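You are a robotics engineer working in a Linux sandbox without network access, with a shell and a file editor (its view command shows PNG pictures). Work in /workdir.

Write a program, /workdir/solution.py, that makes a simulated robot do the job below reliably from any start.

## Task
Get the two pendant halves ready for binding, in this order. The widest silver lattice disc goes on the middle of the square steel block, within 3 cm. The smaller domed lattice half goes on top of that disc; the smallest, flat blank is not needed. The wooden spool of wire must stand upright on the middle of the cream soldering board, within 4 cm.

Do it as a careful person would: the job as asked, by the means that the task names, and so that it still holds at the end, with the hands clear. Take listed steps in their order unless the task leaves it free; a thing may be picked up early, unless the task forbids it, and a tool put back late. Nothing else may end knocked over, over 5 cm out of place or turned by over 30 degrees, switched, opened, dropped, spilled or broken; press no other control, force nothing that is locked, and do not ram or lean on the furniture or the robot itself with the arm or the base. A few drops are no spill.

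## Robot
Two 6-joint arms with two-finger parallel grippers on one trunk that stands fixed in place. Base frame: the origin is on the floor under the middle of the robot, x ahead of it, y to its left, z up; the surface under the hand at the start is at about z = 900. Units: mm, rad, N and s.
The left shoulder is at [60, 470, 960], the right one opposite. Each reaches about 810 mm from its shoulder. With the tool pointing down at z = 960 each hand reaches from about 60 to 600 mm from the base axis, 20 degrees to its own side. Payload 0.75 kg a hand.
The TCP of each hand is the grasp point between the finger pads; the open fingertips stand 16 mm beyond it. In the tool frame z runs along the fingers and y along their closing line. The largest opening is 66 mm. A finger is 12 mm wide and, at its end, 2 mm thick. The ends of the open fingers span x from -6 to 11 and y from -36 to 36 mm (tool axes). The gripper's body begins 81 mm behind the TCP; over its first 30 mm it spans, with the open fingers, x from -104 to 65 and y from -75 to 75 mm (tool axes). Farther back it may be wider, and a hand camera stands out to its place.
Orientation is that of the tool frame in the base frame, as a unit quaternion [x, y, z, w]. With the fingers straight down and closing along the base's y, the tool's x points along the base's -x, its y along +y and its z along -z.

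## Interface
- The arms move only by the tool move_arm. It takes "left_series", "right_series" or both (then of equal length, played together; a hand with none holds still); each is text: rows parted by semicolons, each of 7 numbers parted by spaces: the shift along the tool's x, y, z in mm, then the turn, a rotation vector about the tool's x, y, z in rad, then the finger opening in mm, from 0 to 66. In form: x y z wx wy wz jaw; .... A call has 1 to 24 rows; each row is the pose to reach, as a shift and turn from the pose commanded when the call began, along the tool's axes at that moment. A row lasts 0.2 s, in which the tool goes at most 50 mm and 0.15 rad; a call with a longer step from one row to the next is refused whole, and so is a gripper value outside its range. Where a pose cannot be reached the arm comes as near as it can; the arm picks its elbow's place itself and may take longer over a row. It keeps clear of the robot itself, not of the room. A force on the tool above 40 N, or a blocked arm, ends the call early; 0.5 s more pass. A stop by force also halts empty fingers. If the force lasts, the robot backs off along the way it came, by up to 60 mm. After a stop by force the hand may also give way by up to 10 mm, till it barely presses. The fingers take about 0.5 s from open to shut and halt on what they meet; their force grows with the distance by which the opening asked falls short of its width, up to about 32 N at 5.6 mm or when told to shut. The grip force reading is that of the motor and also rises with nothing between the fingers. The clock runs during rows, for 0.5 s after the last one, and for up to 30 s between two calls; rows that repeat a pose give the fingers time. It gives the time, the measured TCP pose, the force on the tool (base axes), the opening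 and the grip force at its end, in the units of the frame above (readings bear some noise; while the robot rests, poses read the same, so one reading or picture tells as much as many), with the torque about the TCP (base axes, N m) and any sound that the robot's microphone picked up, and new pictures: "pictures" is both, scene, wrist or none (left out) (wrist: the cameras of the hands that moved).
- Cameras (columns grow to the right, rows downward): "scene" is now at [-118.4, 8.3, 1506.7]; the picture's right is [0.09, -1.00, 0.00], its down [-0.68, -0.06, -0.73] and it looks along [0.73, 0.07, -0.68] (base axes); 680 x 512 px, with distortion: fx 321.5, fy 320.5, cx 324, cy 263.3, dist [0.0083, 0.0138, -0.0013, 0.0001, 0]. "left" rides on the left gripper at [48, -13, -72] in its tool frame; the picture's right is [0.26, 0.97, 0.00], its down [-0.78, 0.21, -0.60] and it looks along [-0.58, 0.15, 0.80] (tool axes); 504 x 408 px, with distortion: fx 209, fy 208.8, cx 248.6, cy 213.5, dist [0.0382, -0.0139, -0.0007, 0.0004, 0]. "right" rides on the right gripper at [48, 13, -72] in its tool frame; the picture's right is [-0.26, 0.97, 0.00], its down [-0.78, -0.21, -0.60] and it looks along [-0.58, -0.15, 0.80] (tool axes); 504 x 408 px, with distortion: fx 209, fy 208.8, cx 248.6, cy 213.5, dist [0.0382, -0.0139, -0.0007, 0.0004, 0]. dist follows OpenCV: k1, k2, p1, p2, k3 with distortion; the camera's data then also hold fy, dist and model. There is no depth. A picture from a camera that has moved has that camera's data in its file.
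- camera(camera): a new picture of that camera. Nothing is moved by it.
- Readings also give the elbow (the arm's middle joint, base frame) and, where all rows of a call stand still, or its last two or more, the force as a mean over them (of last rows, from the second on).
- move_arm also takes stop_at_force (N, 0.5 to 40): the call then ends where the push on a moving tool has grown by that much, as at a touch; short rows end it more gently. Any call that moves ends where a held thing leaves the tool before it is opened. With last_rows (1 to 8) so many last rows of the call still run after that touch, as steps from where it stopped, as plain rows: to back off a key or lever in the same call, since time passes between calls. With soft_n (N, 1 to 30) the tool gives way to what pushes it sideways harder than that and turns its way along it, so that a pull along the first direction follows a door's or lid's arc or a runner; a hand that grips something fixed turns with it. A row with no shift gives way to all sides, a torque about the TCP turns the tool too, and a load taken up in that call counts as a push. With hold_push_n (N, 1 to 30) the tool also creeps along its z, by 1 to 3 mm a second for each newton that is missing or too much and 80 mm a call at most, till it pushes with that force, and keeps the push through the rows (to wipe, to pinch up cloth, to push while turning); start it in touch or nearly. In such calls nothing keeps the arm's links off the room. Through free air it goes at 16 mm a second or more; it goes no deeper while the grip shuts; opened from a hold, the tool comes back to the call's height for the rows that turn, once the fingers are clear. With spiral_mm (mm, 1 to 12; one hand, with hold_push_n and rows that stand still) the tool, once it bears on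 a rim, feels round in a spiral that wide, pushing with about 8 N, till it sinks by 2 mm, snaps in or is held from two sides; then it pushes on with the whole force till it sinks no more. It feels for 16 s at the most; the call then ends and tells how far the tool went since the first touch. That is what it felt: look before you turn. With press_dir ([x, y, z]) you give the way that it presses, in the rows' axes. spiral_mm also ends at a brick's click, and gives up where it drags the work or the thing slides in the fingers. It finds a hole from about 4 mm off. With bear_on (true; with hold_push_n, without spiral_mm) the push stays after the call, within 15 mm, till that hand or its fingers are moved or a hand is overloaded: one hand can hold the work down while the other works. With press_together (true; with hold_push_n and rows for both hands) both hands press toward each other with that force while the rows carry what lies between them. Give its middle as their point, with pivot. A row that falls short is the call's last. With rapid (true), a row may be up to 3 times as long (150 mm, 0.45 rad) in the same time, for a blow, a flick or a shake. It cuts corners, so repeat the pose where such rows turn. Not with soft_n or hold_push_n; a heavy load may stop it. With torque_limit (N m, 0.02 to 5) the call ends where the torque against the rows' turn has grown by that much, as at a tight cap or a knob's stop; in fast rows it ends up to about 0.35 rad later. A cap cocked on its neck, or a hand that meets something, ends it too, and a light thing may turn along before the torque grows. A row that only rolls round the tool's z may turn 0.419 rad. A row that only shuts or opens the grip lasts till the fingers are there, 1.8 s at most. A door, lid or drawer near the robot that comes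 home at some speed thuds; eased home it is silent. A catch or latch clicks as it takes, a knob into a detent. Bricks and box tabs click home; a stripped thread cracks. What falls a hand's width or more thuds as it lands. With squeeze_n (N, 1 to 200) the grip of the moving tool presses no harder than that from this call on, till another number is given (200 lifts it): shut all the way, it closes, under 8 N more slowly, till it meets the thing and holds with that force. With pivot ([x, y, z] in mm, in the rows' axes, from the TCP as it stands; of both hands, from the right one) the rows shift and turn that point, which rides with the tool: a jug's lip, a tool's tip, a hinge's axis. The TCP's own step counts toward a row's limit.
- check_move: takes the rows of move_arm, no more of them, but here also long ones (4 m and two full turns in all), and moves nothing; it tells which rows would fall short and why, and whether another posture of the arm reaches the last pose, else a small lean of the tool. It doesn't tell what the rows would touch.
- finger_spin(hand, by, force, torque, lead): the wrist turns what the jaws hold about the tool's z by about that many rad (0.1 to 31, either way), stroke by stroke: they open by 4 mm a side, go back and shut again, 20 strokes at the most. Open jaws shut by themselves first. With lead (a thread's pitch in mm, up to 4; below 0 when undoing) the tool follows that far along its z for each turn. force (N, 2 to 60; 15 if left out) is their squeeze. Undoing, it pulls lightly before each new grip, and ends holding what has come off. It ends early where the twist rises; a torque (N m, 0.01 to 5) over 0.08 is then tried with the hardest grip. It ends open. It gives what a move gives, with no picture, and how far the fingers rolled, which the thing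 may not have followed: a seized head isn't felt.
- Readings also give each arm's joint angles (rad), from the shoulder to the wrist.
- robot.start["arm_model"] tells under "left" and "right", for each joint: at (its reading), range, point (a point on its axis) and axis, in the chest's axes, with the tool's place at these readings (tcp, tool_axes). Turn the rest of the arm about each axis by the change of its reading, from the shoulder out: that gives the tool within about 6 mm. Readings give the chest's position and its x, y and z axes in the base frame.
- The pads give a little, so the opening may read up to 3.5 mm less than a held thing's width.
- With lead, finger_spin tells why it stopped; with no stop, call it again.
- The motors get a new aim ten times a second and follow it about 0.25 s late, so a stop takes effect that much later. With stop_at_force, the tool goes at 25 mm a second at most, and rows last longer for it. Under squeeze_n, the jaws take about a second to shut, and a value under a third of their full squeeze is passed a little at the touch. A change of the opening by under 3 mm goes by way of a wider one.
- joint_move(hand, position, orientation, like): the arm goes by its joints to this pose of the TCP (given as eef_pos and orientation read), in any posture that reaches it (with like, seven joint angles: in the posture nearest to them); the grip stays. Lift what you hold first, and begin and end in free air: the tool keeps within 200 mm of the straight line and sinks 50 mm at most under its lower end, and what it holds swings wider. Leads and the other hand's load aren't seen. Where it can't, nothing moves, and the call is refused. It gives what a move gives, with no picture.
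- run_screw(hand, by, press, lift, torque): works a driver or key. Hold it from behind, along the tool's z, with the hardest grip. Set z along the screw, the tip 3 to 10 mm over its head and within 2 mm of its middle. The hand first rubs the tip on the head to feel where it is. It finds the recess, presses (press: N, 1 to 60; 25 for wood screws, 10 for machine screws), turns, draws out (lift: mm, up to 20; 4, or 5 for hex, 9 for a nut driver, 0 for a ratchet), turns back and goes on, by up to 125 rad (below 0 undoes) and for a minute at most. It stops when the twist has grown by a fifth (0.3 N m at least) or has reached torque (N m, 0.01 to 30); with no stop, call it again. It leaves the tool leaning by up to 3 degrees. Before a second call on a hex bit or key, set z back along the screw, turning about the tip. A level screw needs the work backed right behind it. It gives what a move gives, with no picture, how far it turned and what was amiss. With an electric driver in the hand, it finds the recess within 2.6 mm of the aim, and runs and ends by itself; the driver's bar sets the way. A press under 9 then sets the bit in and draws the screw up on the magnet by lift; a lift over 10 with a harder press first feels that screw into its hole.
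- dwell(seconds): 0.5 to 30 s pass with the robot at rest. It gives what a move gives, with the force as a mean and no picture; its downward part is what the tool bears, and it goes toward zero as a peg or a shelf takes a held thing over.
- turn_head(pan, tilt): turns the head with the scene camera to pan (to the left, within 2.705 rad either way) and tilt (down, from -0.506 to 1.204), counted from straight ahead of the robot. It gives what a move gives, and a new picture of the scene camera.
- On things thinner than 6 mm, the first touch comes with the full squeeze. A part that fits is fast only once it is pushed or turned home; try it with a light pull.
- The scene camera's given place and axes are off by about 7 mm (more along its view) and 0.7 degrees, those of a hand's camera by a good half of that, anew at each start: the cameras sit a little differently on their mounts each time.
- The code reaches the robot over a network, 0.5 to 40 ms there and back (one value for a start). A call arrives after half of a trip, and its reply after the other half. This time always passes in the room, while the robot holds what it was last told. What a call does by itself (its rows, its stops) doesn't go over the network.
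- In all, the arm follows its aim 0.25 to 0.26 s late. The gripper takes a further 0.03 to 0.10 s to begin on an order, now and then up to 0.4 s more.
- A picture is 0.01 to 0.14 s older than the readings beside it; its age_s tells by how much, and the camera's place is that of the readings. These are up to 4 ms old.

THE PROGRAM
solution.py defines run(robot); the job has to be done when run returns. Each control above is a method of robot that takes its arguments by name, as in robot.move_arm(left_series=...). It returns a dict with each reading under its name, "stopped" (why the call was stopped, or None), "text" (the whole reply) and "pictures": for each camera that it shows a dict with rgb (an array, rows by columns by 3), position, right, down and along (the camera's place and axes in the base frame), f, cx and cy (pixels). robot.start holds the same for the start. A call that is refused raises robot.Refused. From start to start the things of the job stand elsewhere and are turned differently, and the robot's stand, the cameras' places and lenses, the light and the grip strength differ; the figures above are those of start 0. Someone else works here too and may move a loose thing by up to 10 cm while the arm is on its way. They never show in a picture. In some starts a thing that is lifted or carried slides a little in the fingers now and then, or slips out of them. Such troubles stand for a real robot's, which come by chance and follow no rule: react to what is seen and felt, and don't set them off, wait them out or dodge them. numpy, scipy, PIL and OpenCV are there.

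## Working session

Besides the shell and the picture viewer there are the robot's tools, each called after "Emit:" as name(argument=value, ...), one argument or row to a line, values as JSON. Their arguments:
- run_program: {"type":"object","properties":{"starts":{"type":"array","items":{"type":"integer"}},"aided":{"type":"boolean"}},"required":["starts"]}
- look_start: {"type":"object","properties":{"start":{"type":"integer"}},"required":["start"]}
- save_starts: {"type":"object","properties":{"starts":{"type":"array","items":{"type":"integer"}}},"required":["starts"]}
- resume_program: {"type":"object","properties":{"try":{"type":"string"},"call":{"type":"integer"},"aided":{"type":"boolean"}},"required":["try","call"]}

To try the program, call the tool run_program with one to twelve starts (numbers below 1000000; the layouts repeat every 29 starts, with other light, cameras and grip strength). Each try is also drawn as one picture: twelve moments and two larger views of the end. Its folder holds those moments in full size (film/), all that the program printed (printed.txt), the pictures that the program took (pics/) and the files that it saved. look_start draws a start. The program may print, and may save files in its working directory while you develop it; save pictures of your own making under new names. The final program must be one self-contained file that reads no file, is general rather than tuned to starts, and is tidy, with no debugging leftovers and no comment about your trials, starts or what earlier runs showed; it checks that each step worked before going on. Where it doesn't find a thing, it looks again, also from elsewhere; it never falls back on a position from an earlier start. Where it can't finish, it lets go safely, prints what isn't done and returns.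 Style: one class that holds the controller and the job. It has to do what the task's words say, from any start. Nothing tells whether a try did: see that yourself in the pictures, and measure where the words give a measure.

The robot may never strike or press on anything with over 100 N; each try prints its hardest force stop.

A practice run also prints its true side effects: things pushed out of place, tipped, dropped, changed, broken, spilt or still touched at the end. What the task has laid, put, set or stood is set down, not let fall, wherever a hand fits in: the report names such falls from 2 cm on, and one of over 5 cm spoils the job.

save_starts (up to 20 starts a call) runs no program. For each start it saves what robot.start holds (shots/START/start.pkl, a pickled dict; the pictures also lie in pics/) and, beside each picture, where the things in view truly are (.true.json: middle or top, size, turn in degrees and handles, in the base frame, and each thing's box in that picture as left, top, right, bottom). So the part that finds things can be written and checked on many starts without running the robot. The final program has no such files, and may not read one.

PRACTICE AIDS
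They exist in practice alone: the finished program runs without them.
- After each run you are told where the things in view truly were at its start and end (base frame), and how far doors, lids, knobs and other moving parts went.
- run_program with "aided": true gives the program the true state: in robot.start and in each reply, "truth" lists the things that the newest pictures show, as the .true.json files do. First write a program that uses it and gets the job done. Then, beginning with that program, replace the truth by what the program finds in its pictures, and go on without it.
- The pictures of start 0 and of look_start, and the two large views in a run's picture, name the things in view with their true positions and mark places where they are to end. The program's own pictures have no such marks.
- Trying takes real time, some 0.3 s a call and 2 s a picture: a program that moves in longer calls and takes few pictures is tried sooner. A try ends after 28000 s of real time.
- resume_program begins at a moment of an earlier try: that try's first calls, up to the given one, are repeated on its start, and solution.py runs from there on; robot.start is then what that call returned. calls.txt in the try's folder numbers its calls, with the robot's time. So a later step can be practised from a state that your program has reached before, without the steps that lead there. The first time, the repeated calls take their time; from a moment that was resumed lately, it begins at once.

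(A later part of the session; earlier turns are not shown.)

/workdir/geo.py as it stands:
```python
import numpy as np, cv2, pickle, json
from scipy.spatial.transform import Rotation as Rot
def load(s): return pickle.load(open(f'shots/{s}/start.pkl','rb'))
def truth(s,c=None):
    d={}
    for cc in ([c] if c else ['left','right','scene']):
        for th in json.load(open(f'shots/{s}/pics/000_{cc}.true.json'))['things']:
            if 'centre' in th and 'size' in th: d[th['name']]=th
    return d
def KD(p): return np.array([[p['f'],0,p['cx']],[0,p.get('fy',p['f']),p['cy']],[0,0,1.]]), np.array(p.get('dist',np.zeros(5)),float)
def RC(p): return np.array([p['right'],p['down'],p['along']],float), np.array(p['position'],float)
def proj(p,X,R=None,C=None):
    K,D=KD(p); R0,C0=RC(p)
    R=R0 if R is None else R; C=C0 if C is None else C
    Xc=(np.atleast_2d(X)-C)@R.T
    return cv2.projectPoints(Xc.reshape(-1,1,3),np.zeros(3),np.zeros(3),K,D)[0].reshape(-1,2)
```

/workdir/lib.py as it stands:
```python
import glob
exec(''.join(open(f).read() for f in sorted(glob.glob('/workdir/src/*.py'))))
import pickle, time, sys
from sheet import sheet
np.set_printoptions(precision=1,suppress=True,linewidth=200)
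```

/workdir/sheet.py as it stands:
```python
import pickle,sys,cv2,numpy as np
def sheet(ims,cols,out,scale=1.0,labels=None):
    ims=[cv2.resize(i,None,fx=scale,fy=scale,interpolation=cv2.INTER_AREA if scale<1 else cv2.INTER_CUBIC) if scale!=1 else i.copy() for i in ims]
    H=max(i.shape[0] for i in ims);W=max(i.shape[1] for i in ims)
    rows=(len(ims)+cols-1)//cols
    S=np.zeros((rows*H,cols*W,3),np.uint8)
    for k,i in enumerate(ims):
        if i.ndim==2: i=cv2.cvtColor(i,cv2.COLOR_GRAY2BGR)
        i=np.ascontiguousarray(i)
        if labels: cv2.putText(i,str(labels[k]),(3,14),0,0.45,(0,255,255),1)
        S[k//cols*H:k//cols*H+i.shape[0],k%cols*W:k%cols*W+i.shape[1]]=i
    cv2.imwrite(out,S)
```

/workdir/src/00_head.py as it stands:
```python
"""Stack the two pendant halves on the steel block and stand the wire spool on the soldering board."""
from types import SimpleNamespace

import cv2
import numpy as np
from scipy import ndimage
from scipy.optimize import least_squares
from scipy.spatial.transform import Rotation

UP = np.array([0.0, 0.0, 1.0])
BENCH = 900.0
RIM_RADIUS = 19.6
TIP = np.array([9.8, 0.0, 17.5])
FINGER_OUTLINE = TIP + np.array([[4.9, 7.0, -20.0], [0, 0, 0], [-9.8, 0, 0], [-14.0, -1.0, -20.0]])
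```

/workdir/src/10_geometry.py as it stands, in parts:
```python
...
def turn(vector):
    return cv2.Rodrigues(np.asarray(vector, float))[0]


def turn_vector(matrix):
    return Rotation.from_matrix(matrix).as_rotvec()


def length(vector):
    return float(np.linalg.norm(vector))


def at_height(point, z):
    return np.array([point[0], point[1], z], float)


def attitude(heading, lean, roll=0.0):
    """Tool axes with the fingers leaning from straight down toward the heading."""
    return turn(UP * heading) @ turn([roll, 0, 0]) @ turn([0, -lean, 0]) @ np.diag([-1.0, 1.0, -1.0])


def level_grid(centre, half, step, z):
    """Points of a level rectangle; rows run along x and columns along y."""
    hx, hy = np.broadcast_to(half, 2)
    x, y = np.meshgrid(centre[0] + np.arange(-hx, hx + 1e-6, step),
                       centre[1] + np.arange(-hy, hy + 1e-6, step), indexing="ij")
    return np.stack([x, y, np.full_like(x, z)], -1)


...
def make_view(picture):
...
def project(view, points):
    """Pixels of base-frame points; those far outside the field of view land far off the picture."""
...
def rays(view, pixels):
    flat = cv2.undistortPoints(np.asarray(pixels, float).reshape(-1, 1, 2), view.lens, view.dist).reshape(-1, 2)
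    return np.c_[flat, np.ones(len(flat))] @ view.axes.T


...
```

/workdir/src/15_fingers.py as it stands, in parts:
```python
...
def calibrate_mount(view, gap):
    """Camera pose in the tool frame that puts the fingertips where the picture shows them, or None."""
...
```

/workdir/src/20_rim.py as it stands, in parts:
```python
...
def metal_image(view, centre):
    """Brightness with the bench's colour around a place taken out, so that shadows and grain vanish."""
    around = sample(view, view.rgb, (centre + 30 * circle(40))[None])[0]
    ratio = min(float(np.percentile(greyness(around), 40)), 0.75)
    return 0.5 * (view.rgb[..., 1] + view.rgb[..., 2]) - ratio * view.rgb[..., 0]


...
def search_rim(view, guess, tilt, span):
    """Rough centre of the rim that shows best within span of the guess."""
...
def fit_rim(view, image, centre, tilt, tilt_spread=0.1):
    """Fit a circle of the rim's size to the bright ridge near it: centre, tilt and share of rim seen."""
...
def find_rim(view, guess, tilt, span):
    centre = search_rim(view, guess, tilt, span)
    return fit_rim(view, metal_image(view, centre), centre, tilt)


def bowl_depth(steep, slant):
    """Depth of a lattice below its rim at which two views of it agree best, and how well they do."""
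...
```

```bash
cd /workdir; sed -i 's/^FINGER_OUTLINE.*/FINGER_OUTLINE = TIP + np.array([[4.9, 7.0, -20.0], [0, 0, 0], [-9.8, 0, 0], [-14.0, -1.0, -20.0]])/' src/00_head.py
cat > t7.py <<'E'
from lib import *
import geo
def toolview(r,h):
    v=make_view(r['pictures'][h]); Rt=Rotation.from_quat(r[h+'_orientation']).as_matrix(); p=np.array(r[h+'_eef_pos'])
    v.eye=Rt.T@(v.eye-p); v.axes=Rt.T@v.axes; return v
L=pickle.load(open('runs/003_start0/log.pkl','rb'))
r=L[6][2]; v=toolview(r,'left'); n=[]
for a,b,s in (([181.7,171.5],[157,219],-1),([313,203],[324,259],1)):
    d=rays(v,[a,b]); n.append(np.cross(*d)*[1,s,1])
d=np.cross(*n); print(d/abs(d[2])*20)
for i in (3,4,5,6,13,18,19,20,34):
    v=toolview(L[i][2],'left'); m=calibrate_mount(v,L[i][2]['left_finger_gap']); print(i,v.eye,m and (m.eye,round(m.contrast,2)))
E={'left':[],'right':[]}; ims=[]
for s in range(40):
    st=geo.load(s); o=[]
    for h in E:
        v=toolview(st,h); m=calibrate_mount(v,st[h+'_finger_gap'])
        if m: E[h].append(np.r_[m.eye,np.degrees(length(turn_vector(m.axes@v.axes.T)))])
        o.append(str(m and (m.eye,round(m.contrast,2))))
        if s<8:
            im=cv2.resize(v.rgb[120:260,130:380,::-1].astype(np.uint8),None,fx=1.5,fy=1.5)
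            if m:
              for side in (-1,1):
                cv2.polylines(im,[((project(m,(FINGER_OUTLINE+[0,33,0])*[1,side,1])*1.5+.25)*16).astype(np.int32)],False,(0,255,0),1,cv2.LINE_AA,4)
            ims.append(im)
    if s<12: print(s,*o)
for h in E: print(h,len(E[h]),np.mean(E[h],0),np.std(E[h],0))
sheet(ims,4,'v/a.png')
E
python3 t7.py
```

```text
[ 8.  -2.2 20. ]
3 [ 48.9 -13.  -71.7] (array([ 48.3, -13.4, -70.5]), 0.39)
4 [ 48.9 -12.7 -71.9] (array([ 48.5, -13.5, -71.2]), 0.42)
5 [ 48.8 -12.8 -71.8] (array([ 48.5, -13.4, -70.9]), 0.55)
6 [ 49.  -12.8 -71.6] (array([ 48.5, -13.5, -71.1]), 0.6)
13 [ 49.  -12.6 -71.7] (array([ 48.5, -13.5, -71.3]), 0.5)
18 [ 48.9 -13.  -72. ] (array([ 47.9, -13.5, -70. ]), 0.44)
19 [ 49.1 -12.9 -71.8] (array([ 47.7, -13.2, -69.6]), 0.42)
20 [ 49.  -13.1 -71.8] (array([ 46.1, -12.9, -66.5]), 0.4)
34 [ 49.2 -12.4 -71.5] (array([ 48.8, -13.5, -72. ]), 0.48)
0 (array([ 48.4, -13.4, -70.8]), 0.53) (array([ 51.3,   9.6, -75.2]), 0.59)
1 (array([ 48.3, -12.5, -70.5]), 0.54) (array([ 50.8,  11.9, -65. ]), 0.41)
2 (array([ 47.6, -15. , -69.9]), 0.52) (array([ 51.2,  11.4, -74.1]), 0.39)
3 (array([ 57.8, -10.6, -68.1]), 0.47) (array([ 49. ,  11.8, -70.4]), 0.43)
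4 (array([ 54.6, -11.7, -65.9]), 0.55) (array([ 42.7,  11.4, -66.6]), 0.45)
5 (array([ 51.5, -10.5, -68.2]), 0.44) (array([ 44.9,  10. , -71.6]), 0.4)
6 (array([ 51.1, -14.4, -69.4]), 0.52) (array([ 53.4,  17.1, -70.4]), 0.54)
7 (array([ 53.4, -14.6, -75.9]), 0.51) (array([ 53.1,  13.1, -73.3]), 0.39)
8 (array([ 43.7, -15.1, -66.1]), 0.44) (array([ 51.1,  12.8, -72.5]), 0.58)
9 (array([ 47.2, -10.8, -72.4]), 0.52) (array([ 48.9,  11.9, -72.6]), 0.46)
10 (array([ 56.4, -14.1, -75. ]), 0.54) (array([ 44.5,  15.5, -69. ]), 0.46)
11 (array([ 51.1, -15.2, -73.7]), 0.53) (array([ 49. ,  14.1, -66.4]), 0.43)
left 39 [ 50.  -13.  -70.1   0.4] [4.  2.6 3.1 0.4]
right 40 [ 49.9  12.5 -70.9   0.6] [3.6 2.  3.  0.3]
```

View /workdir/v/a.png

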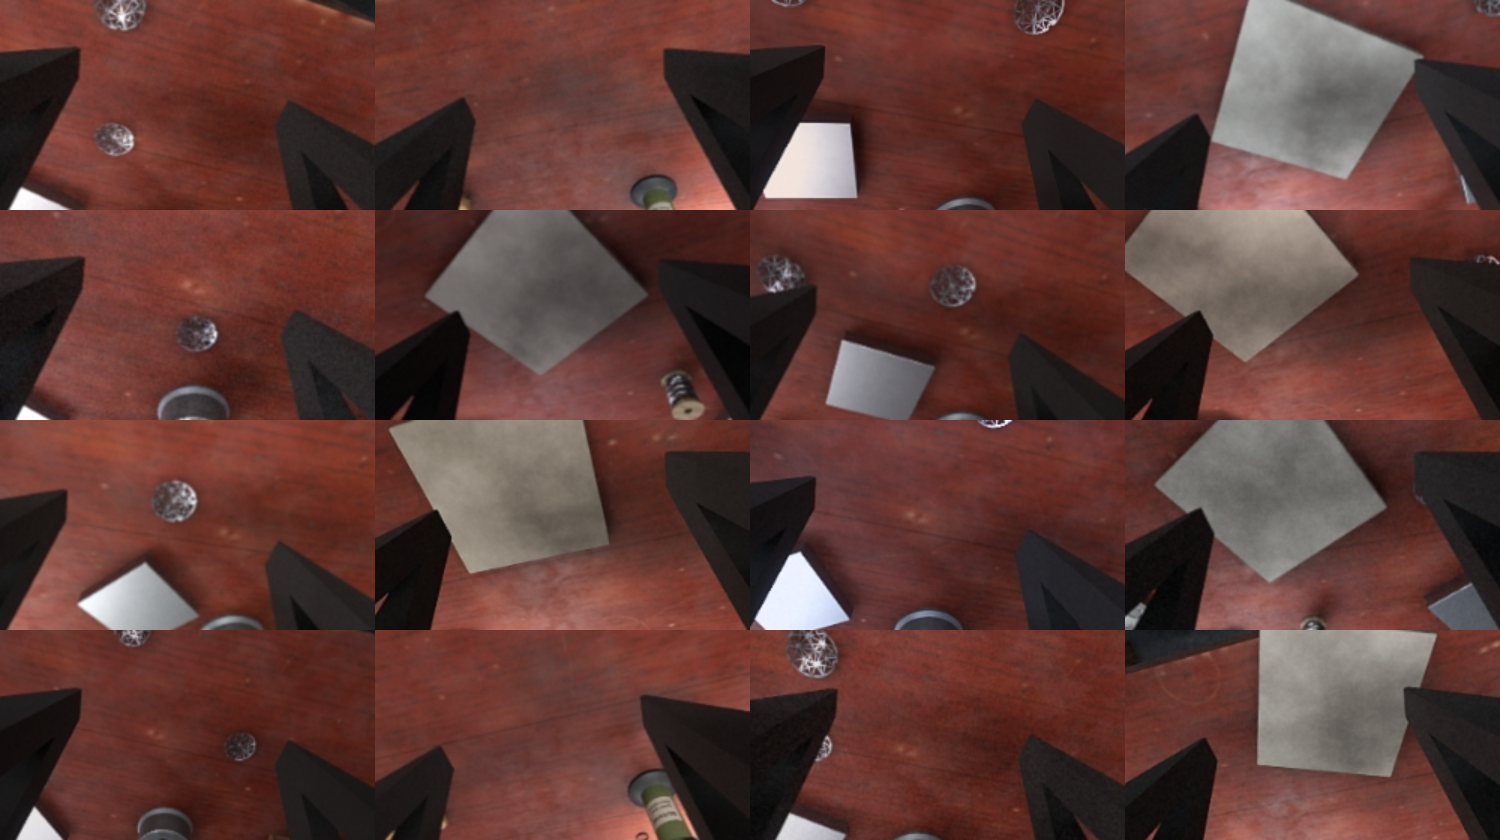

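```bash
cd /workdir; cat > src/00_head.py <<'E'
"""Stack the two pendant halves on the steel block and stand the wire spool on the soldering board."""
from types import SimpleNamespace

import cv2
import numpy as np
from scipy import ndimage
from scipy.optimize import least_squares
from scipy.spatial.transform import Rotation

UP = np.array([0.0, 0.0, 1.0])
HANDS = ("left", "right")

# The things, in mm.
BENCH = 900.0
BLOCK = (100.0, 20.0)               # side, height
BOARD = (150.0, 14.0)
RIM_RADIUS = 19.9                   # to the middle of a lattice piece's rim wire
HEIGHTS = {"blank": 2.0, "disc": 5.0, "dome": 8.0}
DEPTHS = {"blank": 0.0, "disc": 3.3, "dome": 6.9}
SPOOL_RADIUS, SPOOL_HEIGHT = 16.5, 50.0

# The hand, in its tool frame.
TIP = np.array([7.6, 0.0, 17.0])    # between the fingertip corners that are lowest when the hand leans
PAD = np.array([2.7, 0.0, 2.0])
FINGER_OUTLINE = TIP + np.array([[4.9, 7.7, -20.0], [0, 0.7, 0], [-9.8, 0.7, 0], [-15.5, 1.7, -20.0]])
WRIST = np.array([0.0, 0.0, -200.0])
OPEN = 66.0

# The arm: span from shoulder to wrist, and how far friction lets each joint trail when it runs down or up (rad).
SPAN = (165.0, 600.0)
TRAIL = np.array([[-3.0, -19.0, -9.0, -3.0, -8.0, -3.0], [3.0, 5.0, 11.0, 3.0, 8.0, 3.0]]) / 1000
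TRAVEL_HEIGHT = BENCH + 115
E
cat > src/12_arm.py <<'E'


# -------------------------------------------------------------- kinematics

def make_arm(start, hand):
    model = start["arm_model"][hand]
    chest = np.array(start["chest position"], float)
    live = [i for i, axis in enumerate(model["axis"]) if length(axis) > 0.5]
    axes = np.array(model["axis"], float)[live]
    points = np.array(model["point"], float)[live] + chest
    return SimpleNamespace(
        live=live, at=np.array(model["at"], float)[live], points=points, shoulder=points[1],
        axes=axes / np.linalg.norm(axes, axis=1)[:, None], tcp=np.array(model["tcp"], float) + chest,
        tool=Rotation.from_matrix(np.array(model["tool_axes"], float).T).as_matrix())


def forward(arm, angles):
    """TCP, tool axes and Jacobian at these joint angles."""
    rotation, shift, axes, points = np.eye(3), np.zeros(3), [], []
    for axis, point, change in zip(arm.axes, arm.points, angles - arm.at):
        axes.append(rotation @ axis)
        points.append(rotation @ point + shift)
        step = turn(axis * change)
        shift = shift + rotation @ (point - step @ point)
        rotation = rotation @ step
    tcp = rotation @ arm.tcp + shift
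    return tcp, rotation @ arm.tool, np.vstack([np.cross(axes, tcp - np.array(points)).T, np.transpose(axes)])


def inverse(arm, tcp, axes, angles):
    """Joint angles near the given ones for a pose, damped where the wrist is nearly straight."""
    scale = np.array([1, 1, 1, 200, 200, 200.0])
    for _ in range(15):
        now, now_axes, jacobian = forward(arm, angles)
        error = np.r_[tcp - now, turn_vector(axes @ now_axes.T)] * scale
        if length(error) < 0.05:
            break
        jacobian = jacobian * scale[:, None]
        step = np.linalg.solve(jacobian.T @ jacobian + 60 * np.eye(6), jacobian.T @ error)
        angles = angles + step / max(1.0, np.abs(step).max() / 0.2)
    return angles


def bearing(arm, point):
    return float(np.arctan2(point[1] - arm.shoulder[1], point[0] - arm.shoulder[0]))


def shoulder_to_wrist(arm, tip, axes):
    return tip + axes @ (WRIST - TIP) - arm.shoulder


def within_reach(arm, tip, axes):
    """The tip, drawn level toward the shoulder as far as the arm's span demands."""
    wrist = shoulder_to_wrist(arm, tip, axes)
    excess = length(wrist[:2]) - np.sqrt(max(SPAN[1] ** 2 - wrist[2] ** 2, 0))
    return tip - max(excess, 0) * at_height(wrist, 0) / length(wrist[:2])


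def comfortable(arm, tip, axes, spare):
    """Whether the arm reaches a pose with some span to spare and with its wrist bent."""
    wrist = shoulder_to_wrist(arm, tip, axes)
    span = length(wrist)
    if not SPAN[0] < span < SPAN[1] - spare or length(wrist[:2]) < 90:
        return False
    pitch = np.arcsin(wrist[2] / span) - np.arccos(span / (SPAN[1] + 6))
    forearm = np.cos(pitch) * at_height(wrist, 0) / length(wrist[:2]) + np.sin(pitch) * UP
    return 0.25 < np.arccos(np.clip(forearm @ axes[:, 2], -1, 1)) < 2.05 and forearm[2] > axes[2, 2]


# --------------------------------------------------------------- clearance

def hand_points(opening):
    """Points on the hand's outside, from its tip along the tool's axes."""
    points = [(x, side * (opening / 2 + y), z)
              for z, front, back, thick in ((17, 7.6, -2.2, 2.5), (-3, 12.5, -9, 9), (-23, 17.5, -16, 16),
                                            (-50, 25, -28, 28))
              for x in (front, back) for y in (0, thick) for side in (-1, 1)]
    points += [(x, y, z) for x, z in ((57, -63), (66, -78)) for y in (-25, 0, 25)]
    points += [(x, y, -81) for x in (38, -38, -104) for y in (-75, -38, 0, 38, 75)]
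    return np.array(points, float) - TIP


def side_gaps(points, posts):
    """Level distances from points to obstacles, which are upright posts: x, y, radius, top."""
    return np.hypot(points[:, None, 0] - posts[:, 0], points[:, None, 1] - posts[:, 1]) - posts[:, 2]


def clearance(points, posts):
    return float(np.maximum(side_gaps(points, posts), points[:, 2:] - posts[:, 3]).min(initial=100.0))


def rise_needed(points, posts, beside=14.0, above=10.0):
    """How far points must rise to clear the posts near them."""
    rise = posts[:, 3] + above - points[:, 2:]
    return float(rise[side_gaps(points, posts) < beside].max(initial=0.0))


def slab_posts(slab):
    cells = level_grid([0, 0], slab.side / 2 - 5, (slab.side - 10) / 9, 0).reshape(-1, 3) @ turn(UP * slab.yaw).T
    return np.c_[slab.centre[:2] + cells[:, :2], np.tile([7.0, slab.centre[2]], (len(cells), 1))]
E
cat > src/50_control.py <<'E'


class PendantJob:
    """The controller and the job. A step that cannot go on raises RuntimeError, and the bench is surveyed anew."""

    def __init__(self, robot):
        self.robot = robot
        self.reply = robot.start
        self.arms = {hand: make_arm(robot.start, hand) for hand in HANDS}
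        self.command = {hand: self.pose(hand) for hand in HANDS}
        self.jaw = dict.fromkeys(HANDS, OPEN)
        self.parked = dict.fromkeys(HANDS, False)
        self.mounts = {}
        self.scene = None
        self.load = None

    # ------------------------------------------------------------ readings

    def pose(self, hand):
        return (np.array(self.reply[hand + "_eef_pos"], float),
                Rotation.from_quat(self.reply[hand + "_orientation"]).as_matrix())

    def tip(self, hand):
        tcp, axes = self.pose(hand)
        return tcp + axes @ TIP

    def axes(self, hand):
        return self.pose(hand)[1]

    def gap(self, hand):
        return float(self.reply[hand + "_finger_gap"])

    def hand_view(self, hand):
        """A new picture from a hand's camera, whose mount is calibrated on the open fingers."""
        view = make_view(self.robot.camera(camera=hand)["pictures"][hand])
        tcp, axes = self.pose(hand)
        known = self.mounts.get(hand)
        if self.gap(hand) > OPEN - 2 and (known is None or known.contrast < 0.5):
            local = SimpleNamespace(**{**vars(view), "eye": axes.T @ (view.eye - tcp), "axes": axes.T @ view.axes})
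            mount = calibrate_mount(local, self.gap(hand))
            if mount and (known is None or mount.contrast > known.contrast):
                known = self.mounts[hand] = mount
        if known:
            view.eye, view.axes = tcp + axes @ known.eye, axes @ known.axes
        return view

    # -------------------------------------------------------------- motion

    def send(self, hand, poses, **options):
        """Play TCP poses as rows and keep track of the commanded pose."""
        while poses:
            batch, poses = poses[:24], poses[24:]
            origin, frame = self.command[hand]
            rows = [(*(frame.T @ (tcp - origin)), *turn_vector(frame.T @ axes), self.jaw[hand]) for tcp, axes in batch]
            series = "; ".join(" ".join(f"{value:.5f}" for value in row) for row in rows)
            self.reply = self.robot.move_arm(**{hand + "_series": series}, **options)
            trouble = self.reply["stopped"] or ("out of reach" in self.reply["text"] and "out of reach")
            if trouble:
                passed = self.steps([(origin, frame)] + batch, 1.0, 0.005)
                tcp, axes = self.pose(hand)
                self.command[hand] = min(passed, key=lambda pose: length(pose[0] - tcp) + 150 * length(pose[1] - axes))
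                raise RuntimeError(f"the {hand} hand's move ended early: {trouble}")
            self.command[hand] = batch[-1]

    @staticmethod
    def steps(poses, stride, twist):
        """The way through the poses, cut into steps no longer than stride (mm) and twist (rad)."""
        cut = []
        for (a, a_axes), (b, b_axes) in zip(poses[:-1], poses[1:]):
            swing = turn_vector(b_axes @ a_axes.T)
            count = int(np.ceil(max(length(b - a) / stride, length(swing) / twist, 1)))
            cut += [(a + (b - a) * k / count, turn(swing * k / count) @ a_axes) for k in range(1, count + 1)]
        return cut

    def follow(self, hand, waypoints, stride=32.0):
        """Take the tip through (place, axes) waypoints, leading each joint by what its friction will cost."""
        arm = self.arms[hand]
        angles = inverse(arm, *self.pose(hand), np.array(self.reply[hand + "_joint angles"], float)[arm.live])
        lead = inverse(arm, *self.command[hand], angles) - angles
        lead = np.clip(lead, TRAIL[0] - 0.015, TRAIL[1] + 0.015)
        commands = [self.command[hand]]
        for tip, axes in self.steps([(self.tip(hand), self.axes(hand))] + waypoints, stride, 0.11):
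            wanted = inverse(arm, within_reach(arm, tip, axes) - axes @ TIP, axes, angles)
            run = wanted - angles
            needed = np.where(run > 0, TRAIL[1], TRAIL[0])
            rate = np.where((needed - lead) * run > 0, 6.0, 0.15) * np.abs(run)
            lead = lead + np.clip(needed - lead, -rate, rate)
            angles = wanted
            commands.append(forward(arm, angles + lead)[:2])
        self.send(hand, self.steps(commands, 48.0, 0.145))

    def nudge(self, hand, shift, stride=5.0):
        tcp, axes = self.command[hand]
        self.send(hand, self.steps([(tcp, axes), (tcp + shift, axes)], stride, 0.1))

    def set_jaw(self, hand, opening, **options):
        self.jaw[hand] = opening
        self.send(hand, [self.command[hand]] * 3, **options)

    def sink(self, hand, goal, touch):
        """Lower the tip onto the goal in small steps; with touch, on until it stalls on what lies there."""
        stalls = 0
        for _ in range(25):
            before = self.tip(hand)
            error = goal - before
            if error[2] > (10.0 if touch else -0.7):
                return not touch
            drop = max(-error[2] - 4, 2.0) if touch else max(-error[2] - 3, min(-error[2], 2.0))
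            self.nudge(hand, at_height(np.clip(0.7 * error, -5, 5), -drop))
            stalls = stalls + 1 if before[2] - self.tip(hand)[2] < 0.35 * drop else 0
            if stalls >= (1 if touch and self.tip(hand)[2] < goal[2] + 1.0 else 2):
                return True
        return False

    def rest_pose(self, hand, outward):
        """A high pose near the shoulder, turned outward by this angle."""
        arm = self.arms[hand]
        heading = outward * np.sign(arm.shoulder[1])
        place = arm.shoulder + 290 * np.array([np.cos(heading), np.sin(heading), 0])
        return at_height(place, BENCH + 225), attitude(heading, 0)

    def travel(self, hand, tip, axes):
        """Move an empty hand over the things on the bench."""
        here = self.tip(hand)
        if self.parked[hand]:
            way = [self.rest_pose(hand, 0.3), self.rest_pose(hand, -0.4)]
        else:
            way = [(at_height(here, max(here[2], TRAVEL_HEIGHT)), self.axes(hand))]
        self.parked[hand] = False
        self.follow(hand, way + [(at_height(tip, max(tip[2], TRAVEL_HEIGHT)), axes), (tip, axes)])

    def park(self, hand):
        if not self.parked[hand]:
            here = self.tip(hand)
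            clear = (at_height(here, max(here[2] + 20, TRAVEL_HEIGHT)), self.axes(hand))
            self.follow(hand, [clear] + [self.rest_pose(hand, outward) for outward in (-0.4, 0.3, 1.0)])
            self.parked[hand] = True

    # ------------------------------------------------------------ planning

    def best_stance(self, hand, point, hold, lean, opening, posts, spare):
        """Cost and heading of the best way to bring the tool point `hold` to a point at this lean."""
        arm = self.arms[hand]
        best = (np.inf, None)
        for swing in (0, 0.25, -0.25, 0.5, -0.5, 0.8, -0.8, 1.1, -1.1):
            heading = bearing(arm, point) + swing
            axes = attitude(heading, lean)
            tip = point + axes @ (TIP - hold)
            if comfortable(arm, tip, axes, spare) and comfortable(arm, tip + 35 * UP, axes, spare - 6):
                room = clearance(tip + hand_points(opening) @ axes.T, posts)
                best = min(best, (0.5 * abs(swing) + (max(16 - room, 0) / 12) ** 2, heading), key=lambda b: b[0])
        return best

    def plan_grip(self, source, target, hold, leans, opening, source_posts, target_posts, hands=HANDS):
        """The hand, the lean and the headings with which a thing is best taken from source to target."""
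        best = None
        for hand in hands:
            for lean in leans:
                for spare, penalty in ((24, 0), (8, 0.6)):
                    ends = [self.best_stance(hand, point, hold, lean, opening, posts, spare)
                            for point, posts in ((source, source_posts), (target, target_posts))]
                    cost = ends[0][0] + ends[1][0] + lean + penalty + length(source - self.arms[hand].shoulder) / 2000
                    if np.isfinite(cost) and (best is None or cost < best.cost):
                        best = SimpleNamespace(cost=cost, hand=hand, lean=lean, roll=0.0, hold=hold,
                                               heading=ends[0][1], last_heading=ends[1][1])
        return best
E
cat > dev1.py <<'E'


import pickle, traceback
np.set_printoptions(precision=1,suppress=True,linewidth=200)
class Rec:
    def __init__(s,robot):
        s.r=robot; s.start=robot.start; s.Refused=robot.Refused; s.log=[('start',{},robot.start)]; s.T={}; s.tag=''; s.job=None; s.upd(robot.start)
    def upd(s,r):
        for th in r.get('truth') or []:
            if 'centre' in th and 'size' in th: s.T[th['name']]=th
    def __getattr__(s,n):
        def f(**kw):
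            r=getattr(s.r,n)(**kw); s.upd(r)
            s.log.append((n+':'+s.tag,dict(kw=kw,reply=s.job.reply if n=='camera' else None,cmd=dict(s.job.command),T=dict(s.T)),r)); return r
        return f
def run(robot):
    R=Rec(robot); j=R.job=PendantJob(R)
    def T(n): return np.array(R.T[n]['centre'])
    def view(h,tag):
        R.tag=tag; v=j.hand_view(h); R.log[-1][1]['cam']=(v.eye,v.axes); R.tag=''; return v
    def fol(h,w,**k):
        j.follow(h,w,**k); print('   follow err',j.tip(h)-w[-1][0],np.degrees(turn_vector(j.axes(h)@w[-1][1].T)))
    def survey():
        for h in HANDS: j.park(h)
        R.tag='survey'; j.reply=R.turn_head(pan=0.05,tilt=0.8); R.tag=''
    try:
        survey()
        slab=lambda n,d:SimpleNamespace(centre=at_height(T(n),900+d[1]),side=d[0],yaw=np.radians(R.T[n]['yaw']))
        block=slab('steel bench block',BLOCK); board=slab('soldering board',BOARD)
        N={'disc':'part-formed pendant half','dome':'finished pendant half','spool':'binding wire spool','die':'medium doming die'}
        def posts(skip):
            P=[slab_posts(s) for k,s in (('block',block),('board',board)) if k not in skip]
            P+=[[[*T(n)[:2],R.T[n]['size'][0]/2,R.T[n]['foot_top_z'][1]]] for k,n in N.items() if k not in skip and n in R.T]
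            return np.vstack(P)
        goal=block.centre.copy(); hands=HANDS
        for k in ('disc','dome'):
            src=at_height(T(N[k]),900)
            g=j.plan_grip(src,goal,TIP,np.arange(0.45,0.96,0.05),58,posts([k]),posts([k,'block','disc']),hands); h=g.hand; hands=[h]
            print('==',k,g)
            lean=next(l for l in np.arange(0.1,1,0.05) if comfortable(j.arms[h],src-attitude(g.heading,l)[:,2]*75,attitude(g.heading,l),0))
            A=attitude(g.heading,lean); j.jaw[h]=OPEN
            j.travel(h,src-A[:,2]*75,A); print('   travel err',j.tip(h)-(src-A[:,2]*75))
            steep=find_rim(view(h,k+' steep'),src+5*UP,np.zeros(2),50); print('steep',steep.centre,np.degrees(steep.tilt),steep.seen,'true',T(N[k]),j.mounts[h].eye)
            fol(h,[(steep.centre+38*UP,attitude(g.heading,g.lean))],stride=15)
            rim=find_rim(view(h,k+' slant'),steep.centre,steep.tilt,15); print('slant',rim.centre,np.degrees(rim.tilt),rim.seen,bowl_depth(steep,rim))
            t=turn(-UP*g.heading)@np.r_[rim.tilt,0]; g.roll=t[0]; g.lean-=max(t[1],0)
            A=attitude(g.heading,g.lean,g.roll); j.jaw[h]=58
            fol(h,[(rim.centre+12*UP,A)],stride=8)
            v=view(h,k+' near'); c=search_rim(v,rim.centre,rim.tilt,10); rim=fit_rim(v,metal_image(v,c),c,rim.tilt,0.01); print('near',rim.centre,np.degrees(rim.tilt),rim.seen,'true',T(N[k]))
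            foot=rim.centre-UP*(HEIGHTS[k]-0.7)
            ok=j.sink(h,foot+UP*(0 if k=='disc' else 2.5),k=='disc'); under=j.tip(h)-foot; print('sink',ok,under,j.reply[h+'_force'])
            j.set_jaw(h,0,squeeze_n=20); print('gap',j.gap(h),j.tip(h)-foot)
            B=attitude(g.last_heading,g.lean,g.roll)
            fol(h,[(foot+42*UP,A)],stride=12); view(h,k+' lifted'); print(R.T[N[k]])
            back=at_height(B[:,2],0); back/=length(back)
            fol(h,[(at_height(goal-45*back,foot[2]+48),B)],stride=20); view(h,k+' before')
            fol(h,[(at_height(goal,foot[2]+58),B)],stride=20); view(h,k+' over'); R.tag=k+' over'; R.camera(camera='scene')
            aim=at_height(goal,foot[2]+20+(0 if k=='disc' else 5)+under[2])
            fol(h,[(aim+12*UP,B)],stride=8); view(h,k+' low')
            ok=j.sink(h,aim,True); print('sink',ok,j.tip(h)-aim,j.reply[h+'_force']); view(h,k+' down'); print(R.T[N[k]])
            goal=j.tip(h)
            j.set_jaw(h,56)
            fol(h,[(goal+40*UP,B)],stride=12); view(h,k+' after'); j.jaw[h]=OPEN
            fol(h,[(goal+30*UP-60*B[:,2],B)],stride=20); view(h,k+' after2'); print(R.T[N['disc']],R.T[N['dome']],T('steel bench block'),goal)
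        src=at_height(T(N['spool']),932); goal=at_height(board.centre,946)
        survey()
        g=j.plan_grip(src,goal,PAD,np.arange(0.6,1.16,0.05),66,posts(['spool']),posts(['spool'])); h=g.hand; print('== spool',g)
        A=attitude(g.heading,g.lean); B=attitude(g.last_heading,g.lean)
        tip=src+A@(TIP-PAD)
        j.travel(h,tip-90*A[:,2]+35*UP,A); view(h,'spool far')
        src=at_height(T(N['spool']),932); tip=src+A@(TIP-PAD)
        fol(h,[(tip-50*A[:,2]+20*UP,A)],stride=15); view(h,'spool mid')
        fol(h,[(tip-38*A[:,2],A)],stride=15); view(h,'spool near')
        fol(h,[(tip,A)],stride=8); view(h,'spool at'); z=j.tip(h)[2]
        j.set_jaw(h,0,squeeze_n=20); print('gap',j.gap(h)); view(h,'spool shut'); print(R.T[N['spool']])
        fol(h,[(tip+42*UP,A)],stride=12); view(h,'spool lifted')
        aim=at_height(goal+B@(TIP-PAD),z+14); back=at_height(B[:,2],0); back/=length(back)
        fol(h,[(aim+28*UP,B)],stride=20); view(h,'spool over'); R.tag='spool over'; R.camera(camera='scene')
        fol(h,[(aim+28*UP-60*back,B)],stride=20); view(h,'spool before')
        fol(h,[(aim+28*UP,B),(aim+12*UP,B)],stride=12)
        ok=j.sink(h,aim,True); print('sink',ok,j.tip(h)-aim,j.reply[h+'_force']); view(h,'spool down'); print(R.T[N['spool']])
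        j.set_jaw(h,OPEN)
        fol(h,[(aim-50*B[:,2]+20*UP,B)],stride=12); view(h,'spool after'); print(R.T[N['spool']],board.centre)
        fol(h,[(aim-90*B[:,2]+45*UP,B)],stride=20); view(h,'spool after2')
        survey()
    except Exception: traceback.print_exc(); print(traceback.format_exc()); print(j.reply['text']); survey()
    finally: pickle.dump(R.log,open('log.pkl','wb'))
E
cat src/*.py dev1.py > solution.py; python3 -m py_compile solution.py
```

```text
(no output)
```

Emit:
run_program(
  starts=[1],
  aided=true,
)

```text
start 1: the program ran to its end; ended at 109 s after 101 calls; force stops 0; side effects: none; picture: runs/005_start1/film.png
truly, at the start (base frame, mm): part-formed pendant half middle [295.0, 302.0, 902.0], turned -1.0 degrees; steel bench block top [486.0, 123.0, 920.0], turned -176.0 degrees; finished pendant half middle [317.0, 102.0, 904.0], turned 85.0 degrees; binding wire spool middle [585.0, 31.0, 925.0], turned -177.0 degrees; soldering board top [371.0, -62.0, 914.0], turned -38.0 degrees; soldering board middle [371.0, -62.0, 907.0], turned -36.0 degrees; steel bench block middle [486.0, 123.0, 910.0], turned -170.0 degrees; medium doming die middle [560.0, 320.0, 926.0], turned -90.0 degrees; silver ring middle [482.0, -263.0, 906.0], turned -90.0 degrees; silver ring middle [474.0, -287.0, 906.0], turned -90.0 degrees; silver ring middle [506.0, -263.0, 906.0], turned -90.0 degrees; parts dish middle [494.0, -280.0, 909.0], turned -90.0 degrees; hand file middle [569.0, -275.0, 911.0], turned -86.0 degrees; silver ring middle [514.0, -286.0, 906.0], turned -90.0 degrees; medium ball punch middle [560.0, 516.0, 955.0], turned -90.0 degrees
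truly, at the end (base frame, mm): part-formed pendant half middle [489.0, 129.0, 922.0], turned -5.0 degrees; steel bench block top [486.0, 123.0, 920.0], turned -176.0 degrees; finished pendant half middle [490.0, 129.0, 926.0], turned 103.0 degrees; binding wire spool middle [379.0, -57.0, 939.0], turned 164.0 degrees; soldering board top [371.0, -62.0, 914.0], turned -38.0 degrees; nail brush middle [512.0, -750.0, 917.0], turned -90.0 degrees; gas knob middle [499.0, -510.0, 1056.0], turned to 0.0 degrees (shut 0.0, open 90.0); spark button middle [490.0, -484.0, 1025.0], slid to -0.0 (shut 0.0, open 5.0); smallest ball punch middle [560.0, 724.0, 950.0], turned -90.0 degrees; slim ball punch middle [560.0, 672.0, 951.0], turned -90.0 degrees; butane torch middle [505.0, -526.0, 972.0], turned -70.0 degrees; smaller ball punch middle [560.0, 620.0, 952.0], turned -90.0 degrees; small ball punch middle [560.0, 568.0, 953.0], turned -90.0 degrees; punch rack middle [560.0, 620.0, 920.0], turned -90.0 degrees; medium ball punch middle [560.0, 516.0, 955.0], turned -90.0 degrees
truly, parts that move: gas knob turns from 0 (shut) to 90 (open) degrees: 0 at the start, 0 to 0 on the way, 0 at the end; spark button slides from 0 (shut) to 5 (open) mm: -0 at the start, -0 to -0 on the way, -0 at the end; chain-nose pliers handle turns from 0 (shut) to 28 (open) degrees: 0 at the start, 0 to 0 on the way, 0 at the end
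.9] [-2.6 -0.1] 0.90625 true [317. 102. 904.] [ 47.1 -12.8 -74.1]
   follow err [-0.6  1.6 -2.9] [ 0.7 -0.  -0.2]
slant [312.7  91.7 912.2] [-2.6 -0.2] 0.9375 (np.float64(6.75), np.float64(0.9529256939984205))
   follow err [-0.9  1.  -0.4] [ 0.2 -0.2 -0.1]
near [312.9  93.2 912.3] [-2.6 -0.2] 0.9375 true [317. 102. 904.]
sink True [-0.1  0.5  2.8] [0.0, -2.0, 6.4]
gap 39.8 [-0.2 -0.5  2. ]
   follow err [-0.7  1.4 -2. ] [ 0.6  0.  -0. ]
{'name': 'finished pendant half', 'centre': [316.0, 103.0, 942.0], 'size': [41.0, 41.0, 8.0], 'yaw': 86.0, 'tilt': 1, 'foot_top_z': [938.0, 947.0]}
   follow err [-1.9  1.3  1.2] [-0.2  0.4 -0. ]
   follow err [-1.6  1.   1.4] [0.3 0.2 0.2]
   follow err [-1.3  0.4  0.2] [0.2 0.4 0. ]
sink True [ 1.5 -0.9 -4.5] [9.2, -7.5, 12.0]
{'name': 'finished pendant half', 'centre': [490.0, 129.0, 926.0], 'size': [41.0, 41.0, 8.0], 'yaw': 103.0, 'tilt': 2, 'foot_top_z': [921.0, 931.0]}
   follow err [-1.3  0.9 -6.6] [ 0.6  0.8 -0.2]
   follow err [-1.1  2.8 -7.6] [0.8 0.9 0.2]
{'name': 'part-formed pendant half', 'centre': [489.0, 129.0, 922.0], 'size': [41.0, 41.0, 5.0], 'yaw': -5.0, 'tilt': 0, 'foot_top_z': [920.0, 925.0]} {'name': 'finished pendant half', 'centre': [490.0, 129.0, 926.0], 'size': [41.0, 41.0, 8.0], 'yaw': 103.0, 'tilt': 2, 'foot_top_z': [921.0, 931.0]} [486. 123. 910.] [488.6 122.5 928.3]
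== spool namespace(cost=np.float64(1.0425419828283826), hand='left', lean=np.float64(0.7000000000000001), roll=0.0, hold=array([2.7, 0. , 2. ]), heading=-0.6962346650390311, last_heading=-1.0415072662404319)
   follow err [-0.4 -0.8  1.5] [-0.3  0.1 -0.1]
   follow err [-0.8  1.3 -1.6] [ 0.2  0.3 -0.2]
   follow err [-1.   1.  -0.3] [0.4 0.4 0. ]
gap 31.0
{'name': 'binding wire spool', 'centre': [588.0, 35.0, 925.0], 'size': [33.0, 33.0, 50.0], 'yaw': -176.0, 'tilt': 0, 'foot_top_z': [900.0, 950.0]}
   follow err [-0.9  1.  -3.5] [ 0.5  0.6 -0.1]
   follow err [ -0.7   1.5 -11.6] [ 1.2  0.3 -0.1]
   follow err [-0.7  0.9 -8.2] [0.8 0.4 0.3]
   follow err [-0.4  2.2 -1.4] [-0.1  0.3  0.1]
sink True [ 1.9 -0.3  2.4] [3.9, -3.5, 9.0]
{'name': 'binding wire spool', 'centre': [378.0, -57.0, 939.0], 'size': [33.0, 33.0, 50.0], 'yaw': 164.0, 'tilt': 1, 'foot_top_z': [914.0, 965.0]}
   follow err [-1.2  2.2 -9.8] [ 1.3  0.6 -0. ]
{'name': 'binding wire spool', 'centre': [379.0, -57.0, 939.0], 'size': [33.0, 33.0, 50.0], 'yaw': 164.0, 'tilt': 0, 'foot_top_z': [914.0, 964.0]} [371. -62. 914.]
   follow err [-0.9  0.5 -6.3] [ 0.9  0.5 -0.2]
```

```bash
cd /workdir; head -24 runs/005_start1/printed.txt | cut -c1-200; cat > show.py <<'E'
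from lib import *
def loadlog(run): return pickle.load(open(glob.glob(f'/workdir/runs/{int(run):03d}_*')[0]+'/log.pkl','rb'))
def pics(L,pat):
    for i,(tag,x,r) in enumerate(L):
        if any(tag.endswith(p) for p in pat.split(',')):
            for c,p in (r.get('pictures') or {}).items():
                v=make_view(p)
                if 'cam' in x: v.eye,v.axes=x['cam']
                v.tag=tag; v.i=i; v.cam=c; v.T=x.get('T'); v.reply=x.get('reply')
                yield v
def bgr(v): return np.ascontiguousarray(v.rgb[...,::-1].astype(np.uint8))
if __name__=='__main__':
    V=[(r,v) for r in sys.argv[1].split(',') for v in pics(loadlog(r),sys.argv[2])]
    sheet([bgr(v) if v.cam=='scene' else bgr(v)[:300] for r,v in V],int(sys.argv[3]),'v/a.png',float(sys.argv[4]),labels=[f'{r}:{v.i} {v.tag.split(":")[-1]}' for r,v in V])
E
python3 show.py 5 'disc before,disc after,disc after2,dome before,dome low,dome after,spool far,spool mid,spool near,spool at,spool before,spool after' 3 0.95
```

```text
== disc namespace(cost=np.float64(0.5976), hand='left', lean=np.float64(0.45), roll=0.0, hold=array([ 7.6,  0. , 17. ]), heading=-0.6202494859828215, last_heading=-0.6833227150619503)
   travel err [-0.2  0.2  2. ]
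steep [296.1 291.2 906.4] [-2.9 -2.1] 0.9166666666666666 true [295. 302. 902.] [ 47.1 -12.8 -74.1]
   follow err [-1.7  0.7  1.7] [-0.  -0.2 -0.1]
slant [293.  293.4 909.7] [-2.8 -1.3] 0.9166666666666666 (np.float64(3.25), np.float64(0.9621468480825521))
   follow err [-1.1  0.7  1. ] [-0.4 -0.2 -0.2]
near [293.6 295.6 909.7] [-2.7 -1.2] 0.9270833333333334 true [295. 302. 902.]
sink True [ 1.   0.3 -1.1] [-3.5, 4.6, 20.7]
gap 39.5 [ 3.3  2.3 -1.1]
   follow err [-2.2 -1.6  1.2] [-0.2 -0.1 -0.3]
{'name': 'part-formed pendant half', 'centre': [293.0, 301.0, 947.0], 'size': [41.0, 41.0, 5.0], 'yaw': -3.0, 'tilt': 1, 'foot_top_z': [945.0, 950.0]}
   follow err [-2.6  0.7  1.6] [-0.1  0.4 -0.1]
   follow err [-2.6  0.8  1.6] [ 0.   0.1 -0.3]
   follow err [-0.7  0.9 -2. ] [0.3 0.5 0.2]
sink True [ 1.1  0.4 -1. ] [0.2, 1.3, 7.0]
{'name': 'part-formed pendant half', 'centre': [488.0, 130.0, 923.0], 'size': [41.0, 41.0, 5.0], 'yaw': -6.0, 'tilt': 1, 'foot_top_z': [920.0, 926.0]}
   follow err [-1.1  0.4 -6.1] [0.7 0.8 0. ]
   follow err [-1.2  1.7 -7.2] [0.7 1.  0. ]
{'name': 'part-formed pendant half', 'centre': [489.0, 130.0, 922.0], 'size': [41.0, 41.0, 5.0], 'yaw': -6.0, 'tilt': 0, 'foot_top_z': [920.0, 925.0]} {'name': 'finished pendant half', 'centre': [317.
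== dome namespace(cost=np.float64(0.6764816990399003), hand='left', lean=np.float64(0.45), roll=0.0, hold=array([ 7.6,  0. , 17. ]), heading=-0.9608002360079274, last_heading=-0.6814329479729999)
   travel err [-1.4  0.6 -1.1]
steep [314.2  89.  909.9] [-2.6 -0.1] 0.90625 true [317. 102. 904.] [ 47.1 -12.8 -74.1]
   follow err [-0.6  1.6 -2.9] [ 0.7 -0.  -0.2]
slant [312.7  91.7 912.2] [-2.6 -0.2] 0.9375 (np.float64(6.75), np.float64(0.9529256939984205))
```

View /workdir/v/a.png

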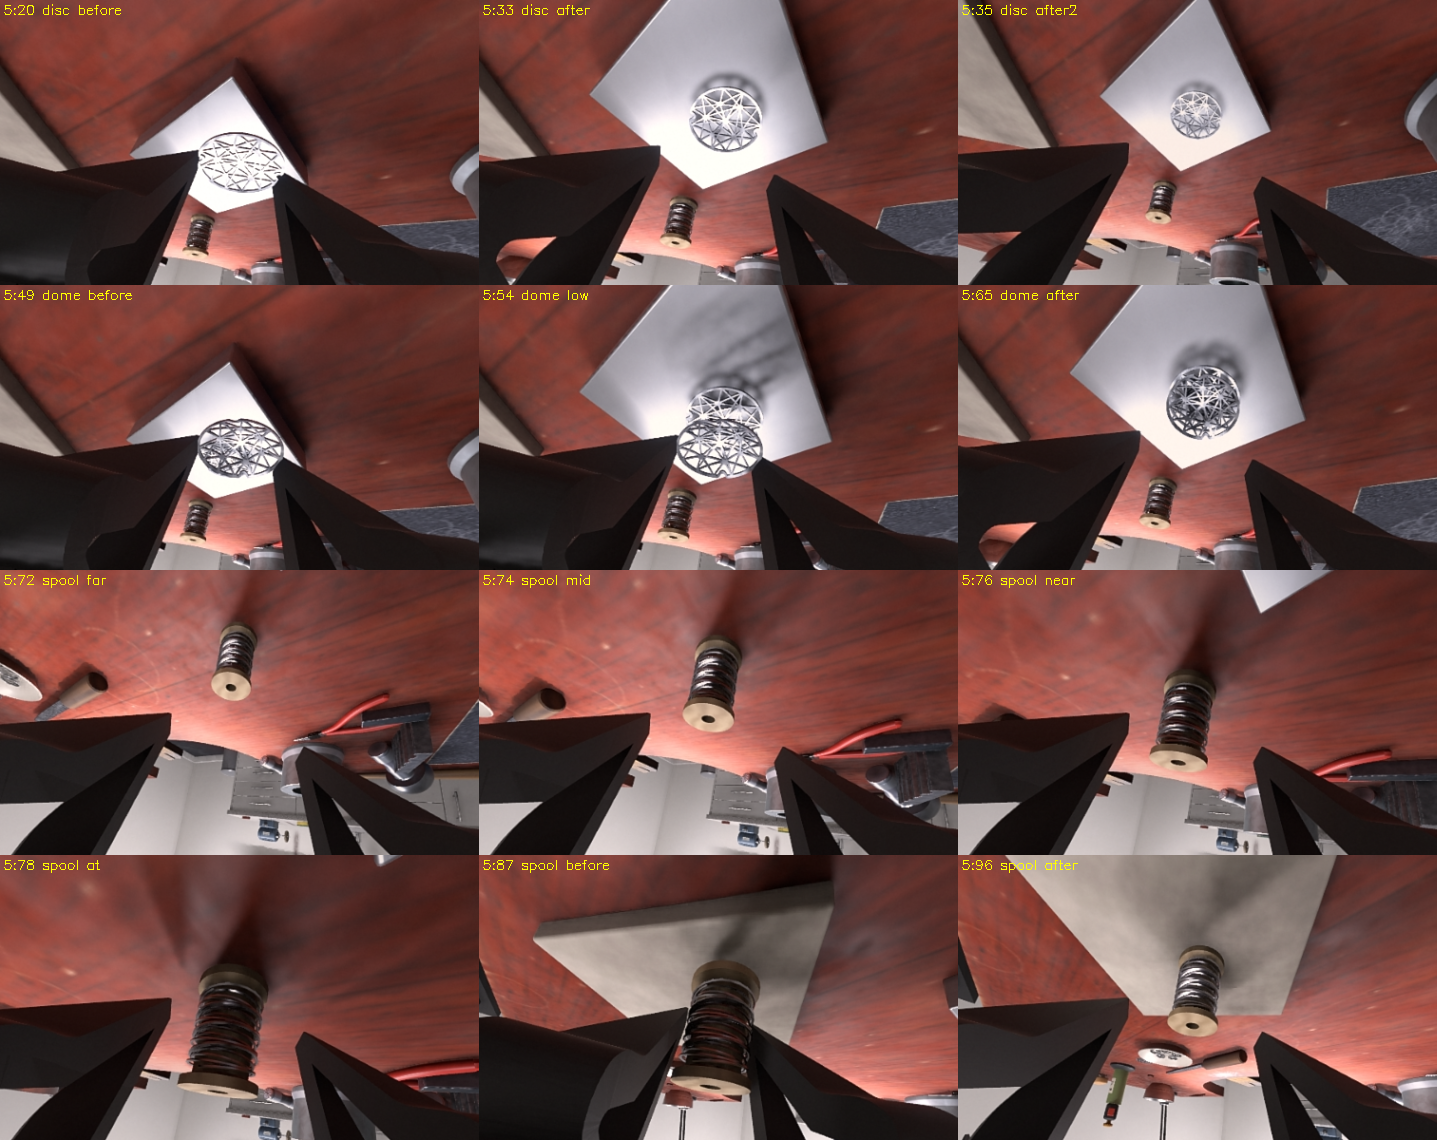

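```bash
cd /workdir; sed -i "s/(0 if k=='disc' else 5)+under/(0 if k=='disc' else 1.3)+under/" dev1.py; cat src/*.py dev1.py > solution.py; df -h . | tail -1; du -sh runs/005_start1
```

```text
/dev/vda        252G  1.7G   80G   2% /
42M	runs/005_start1
```

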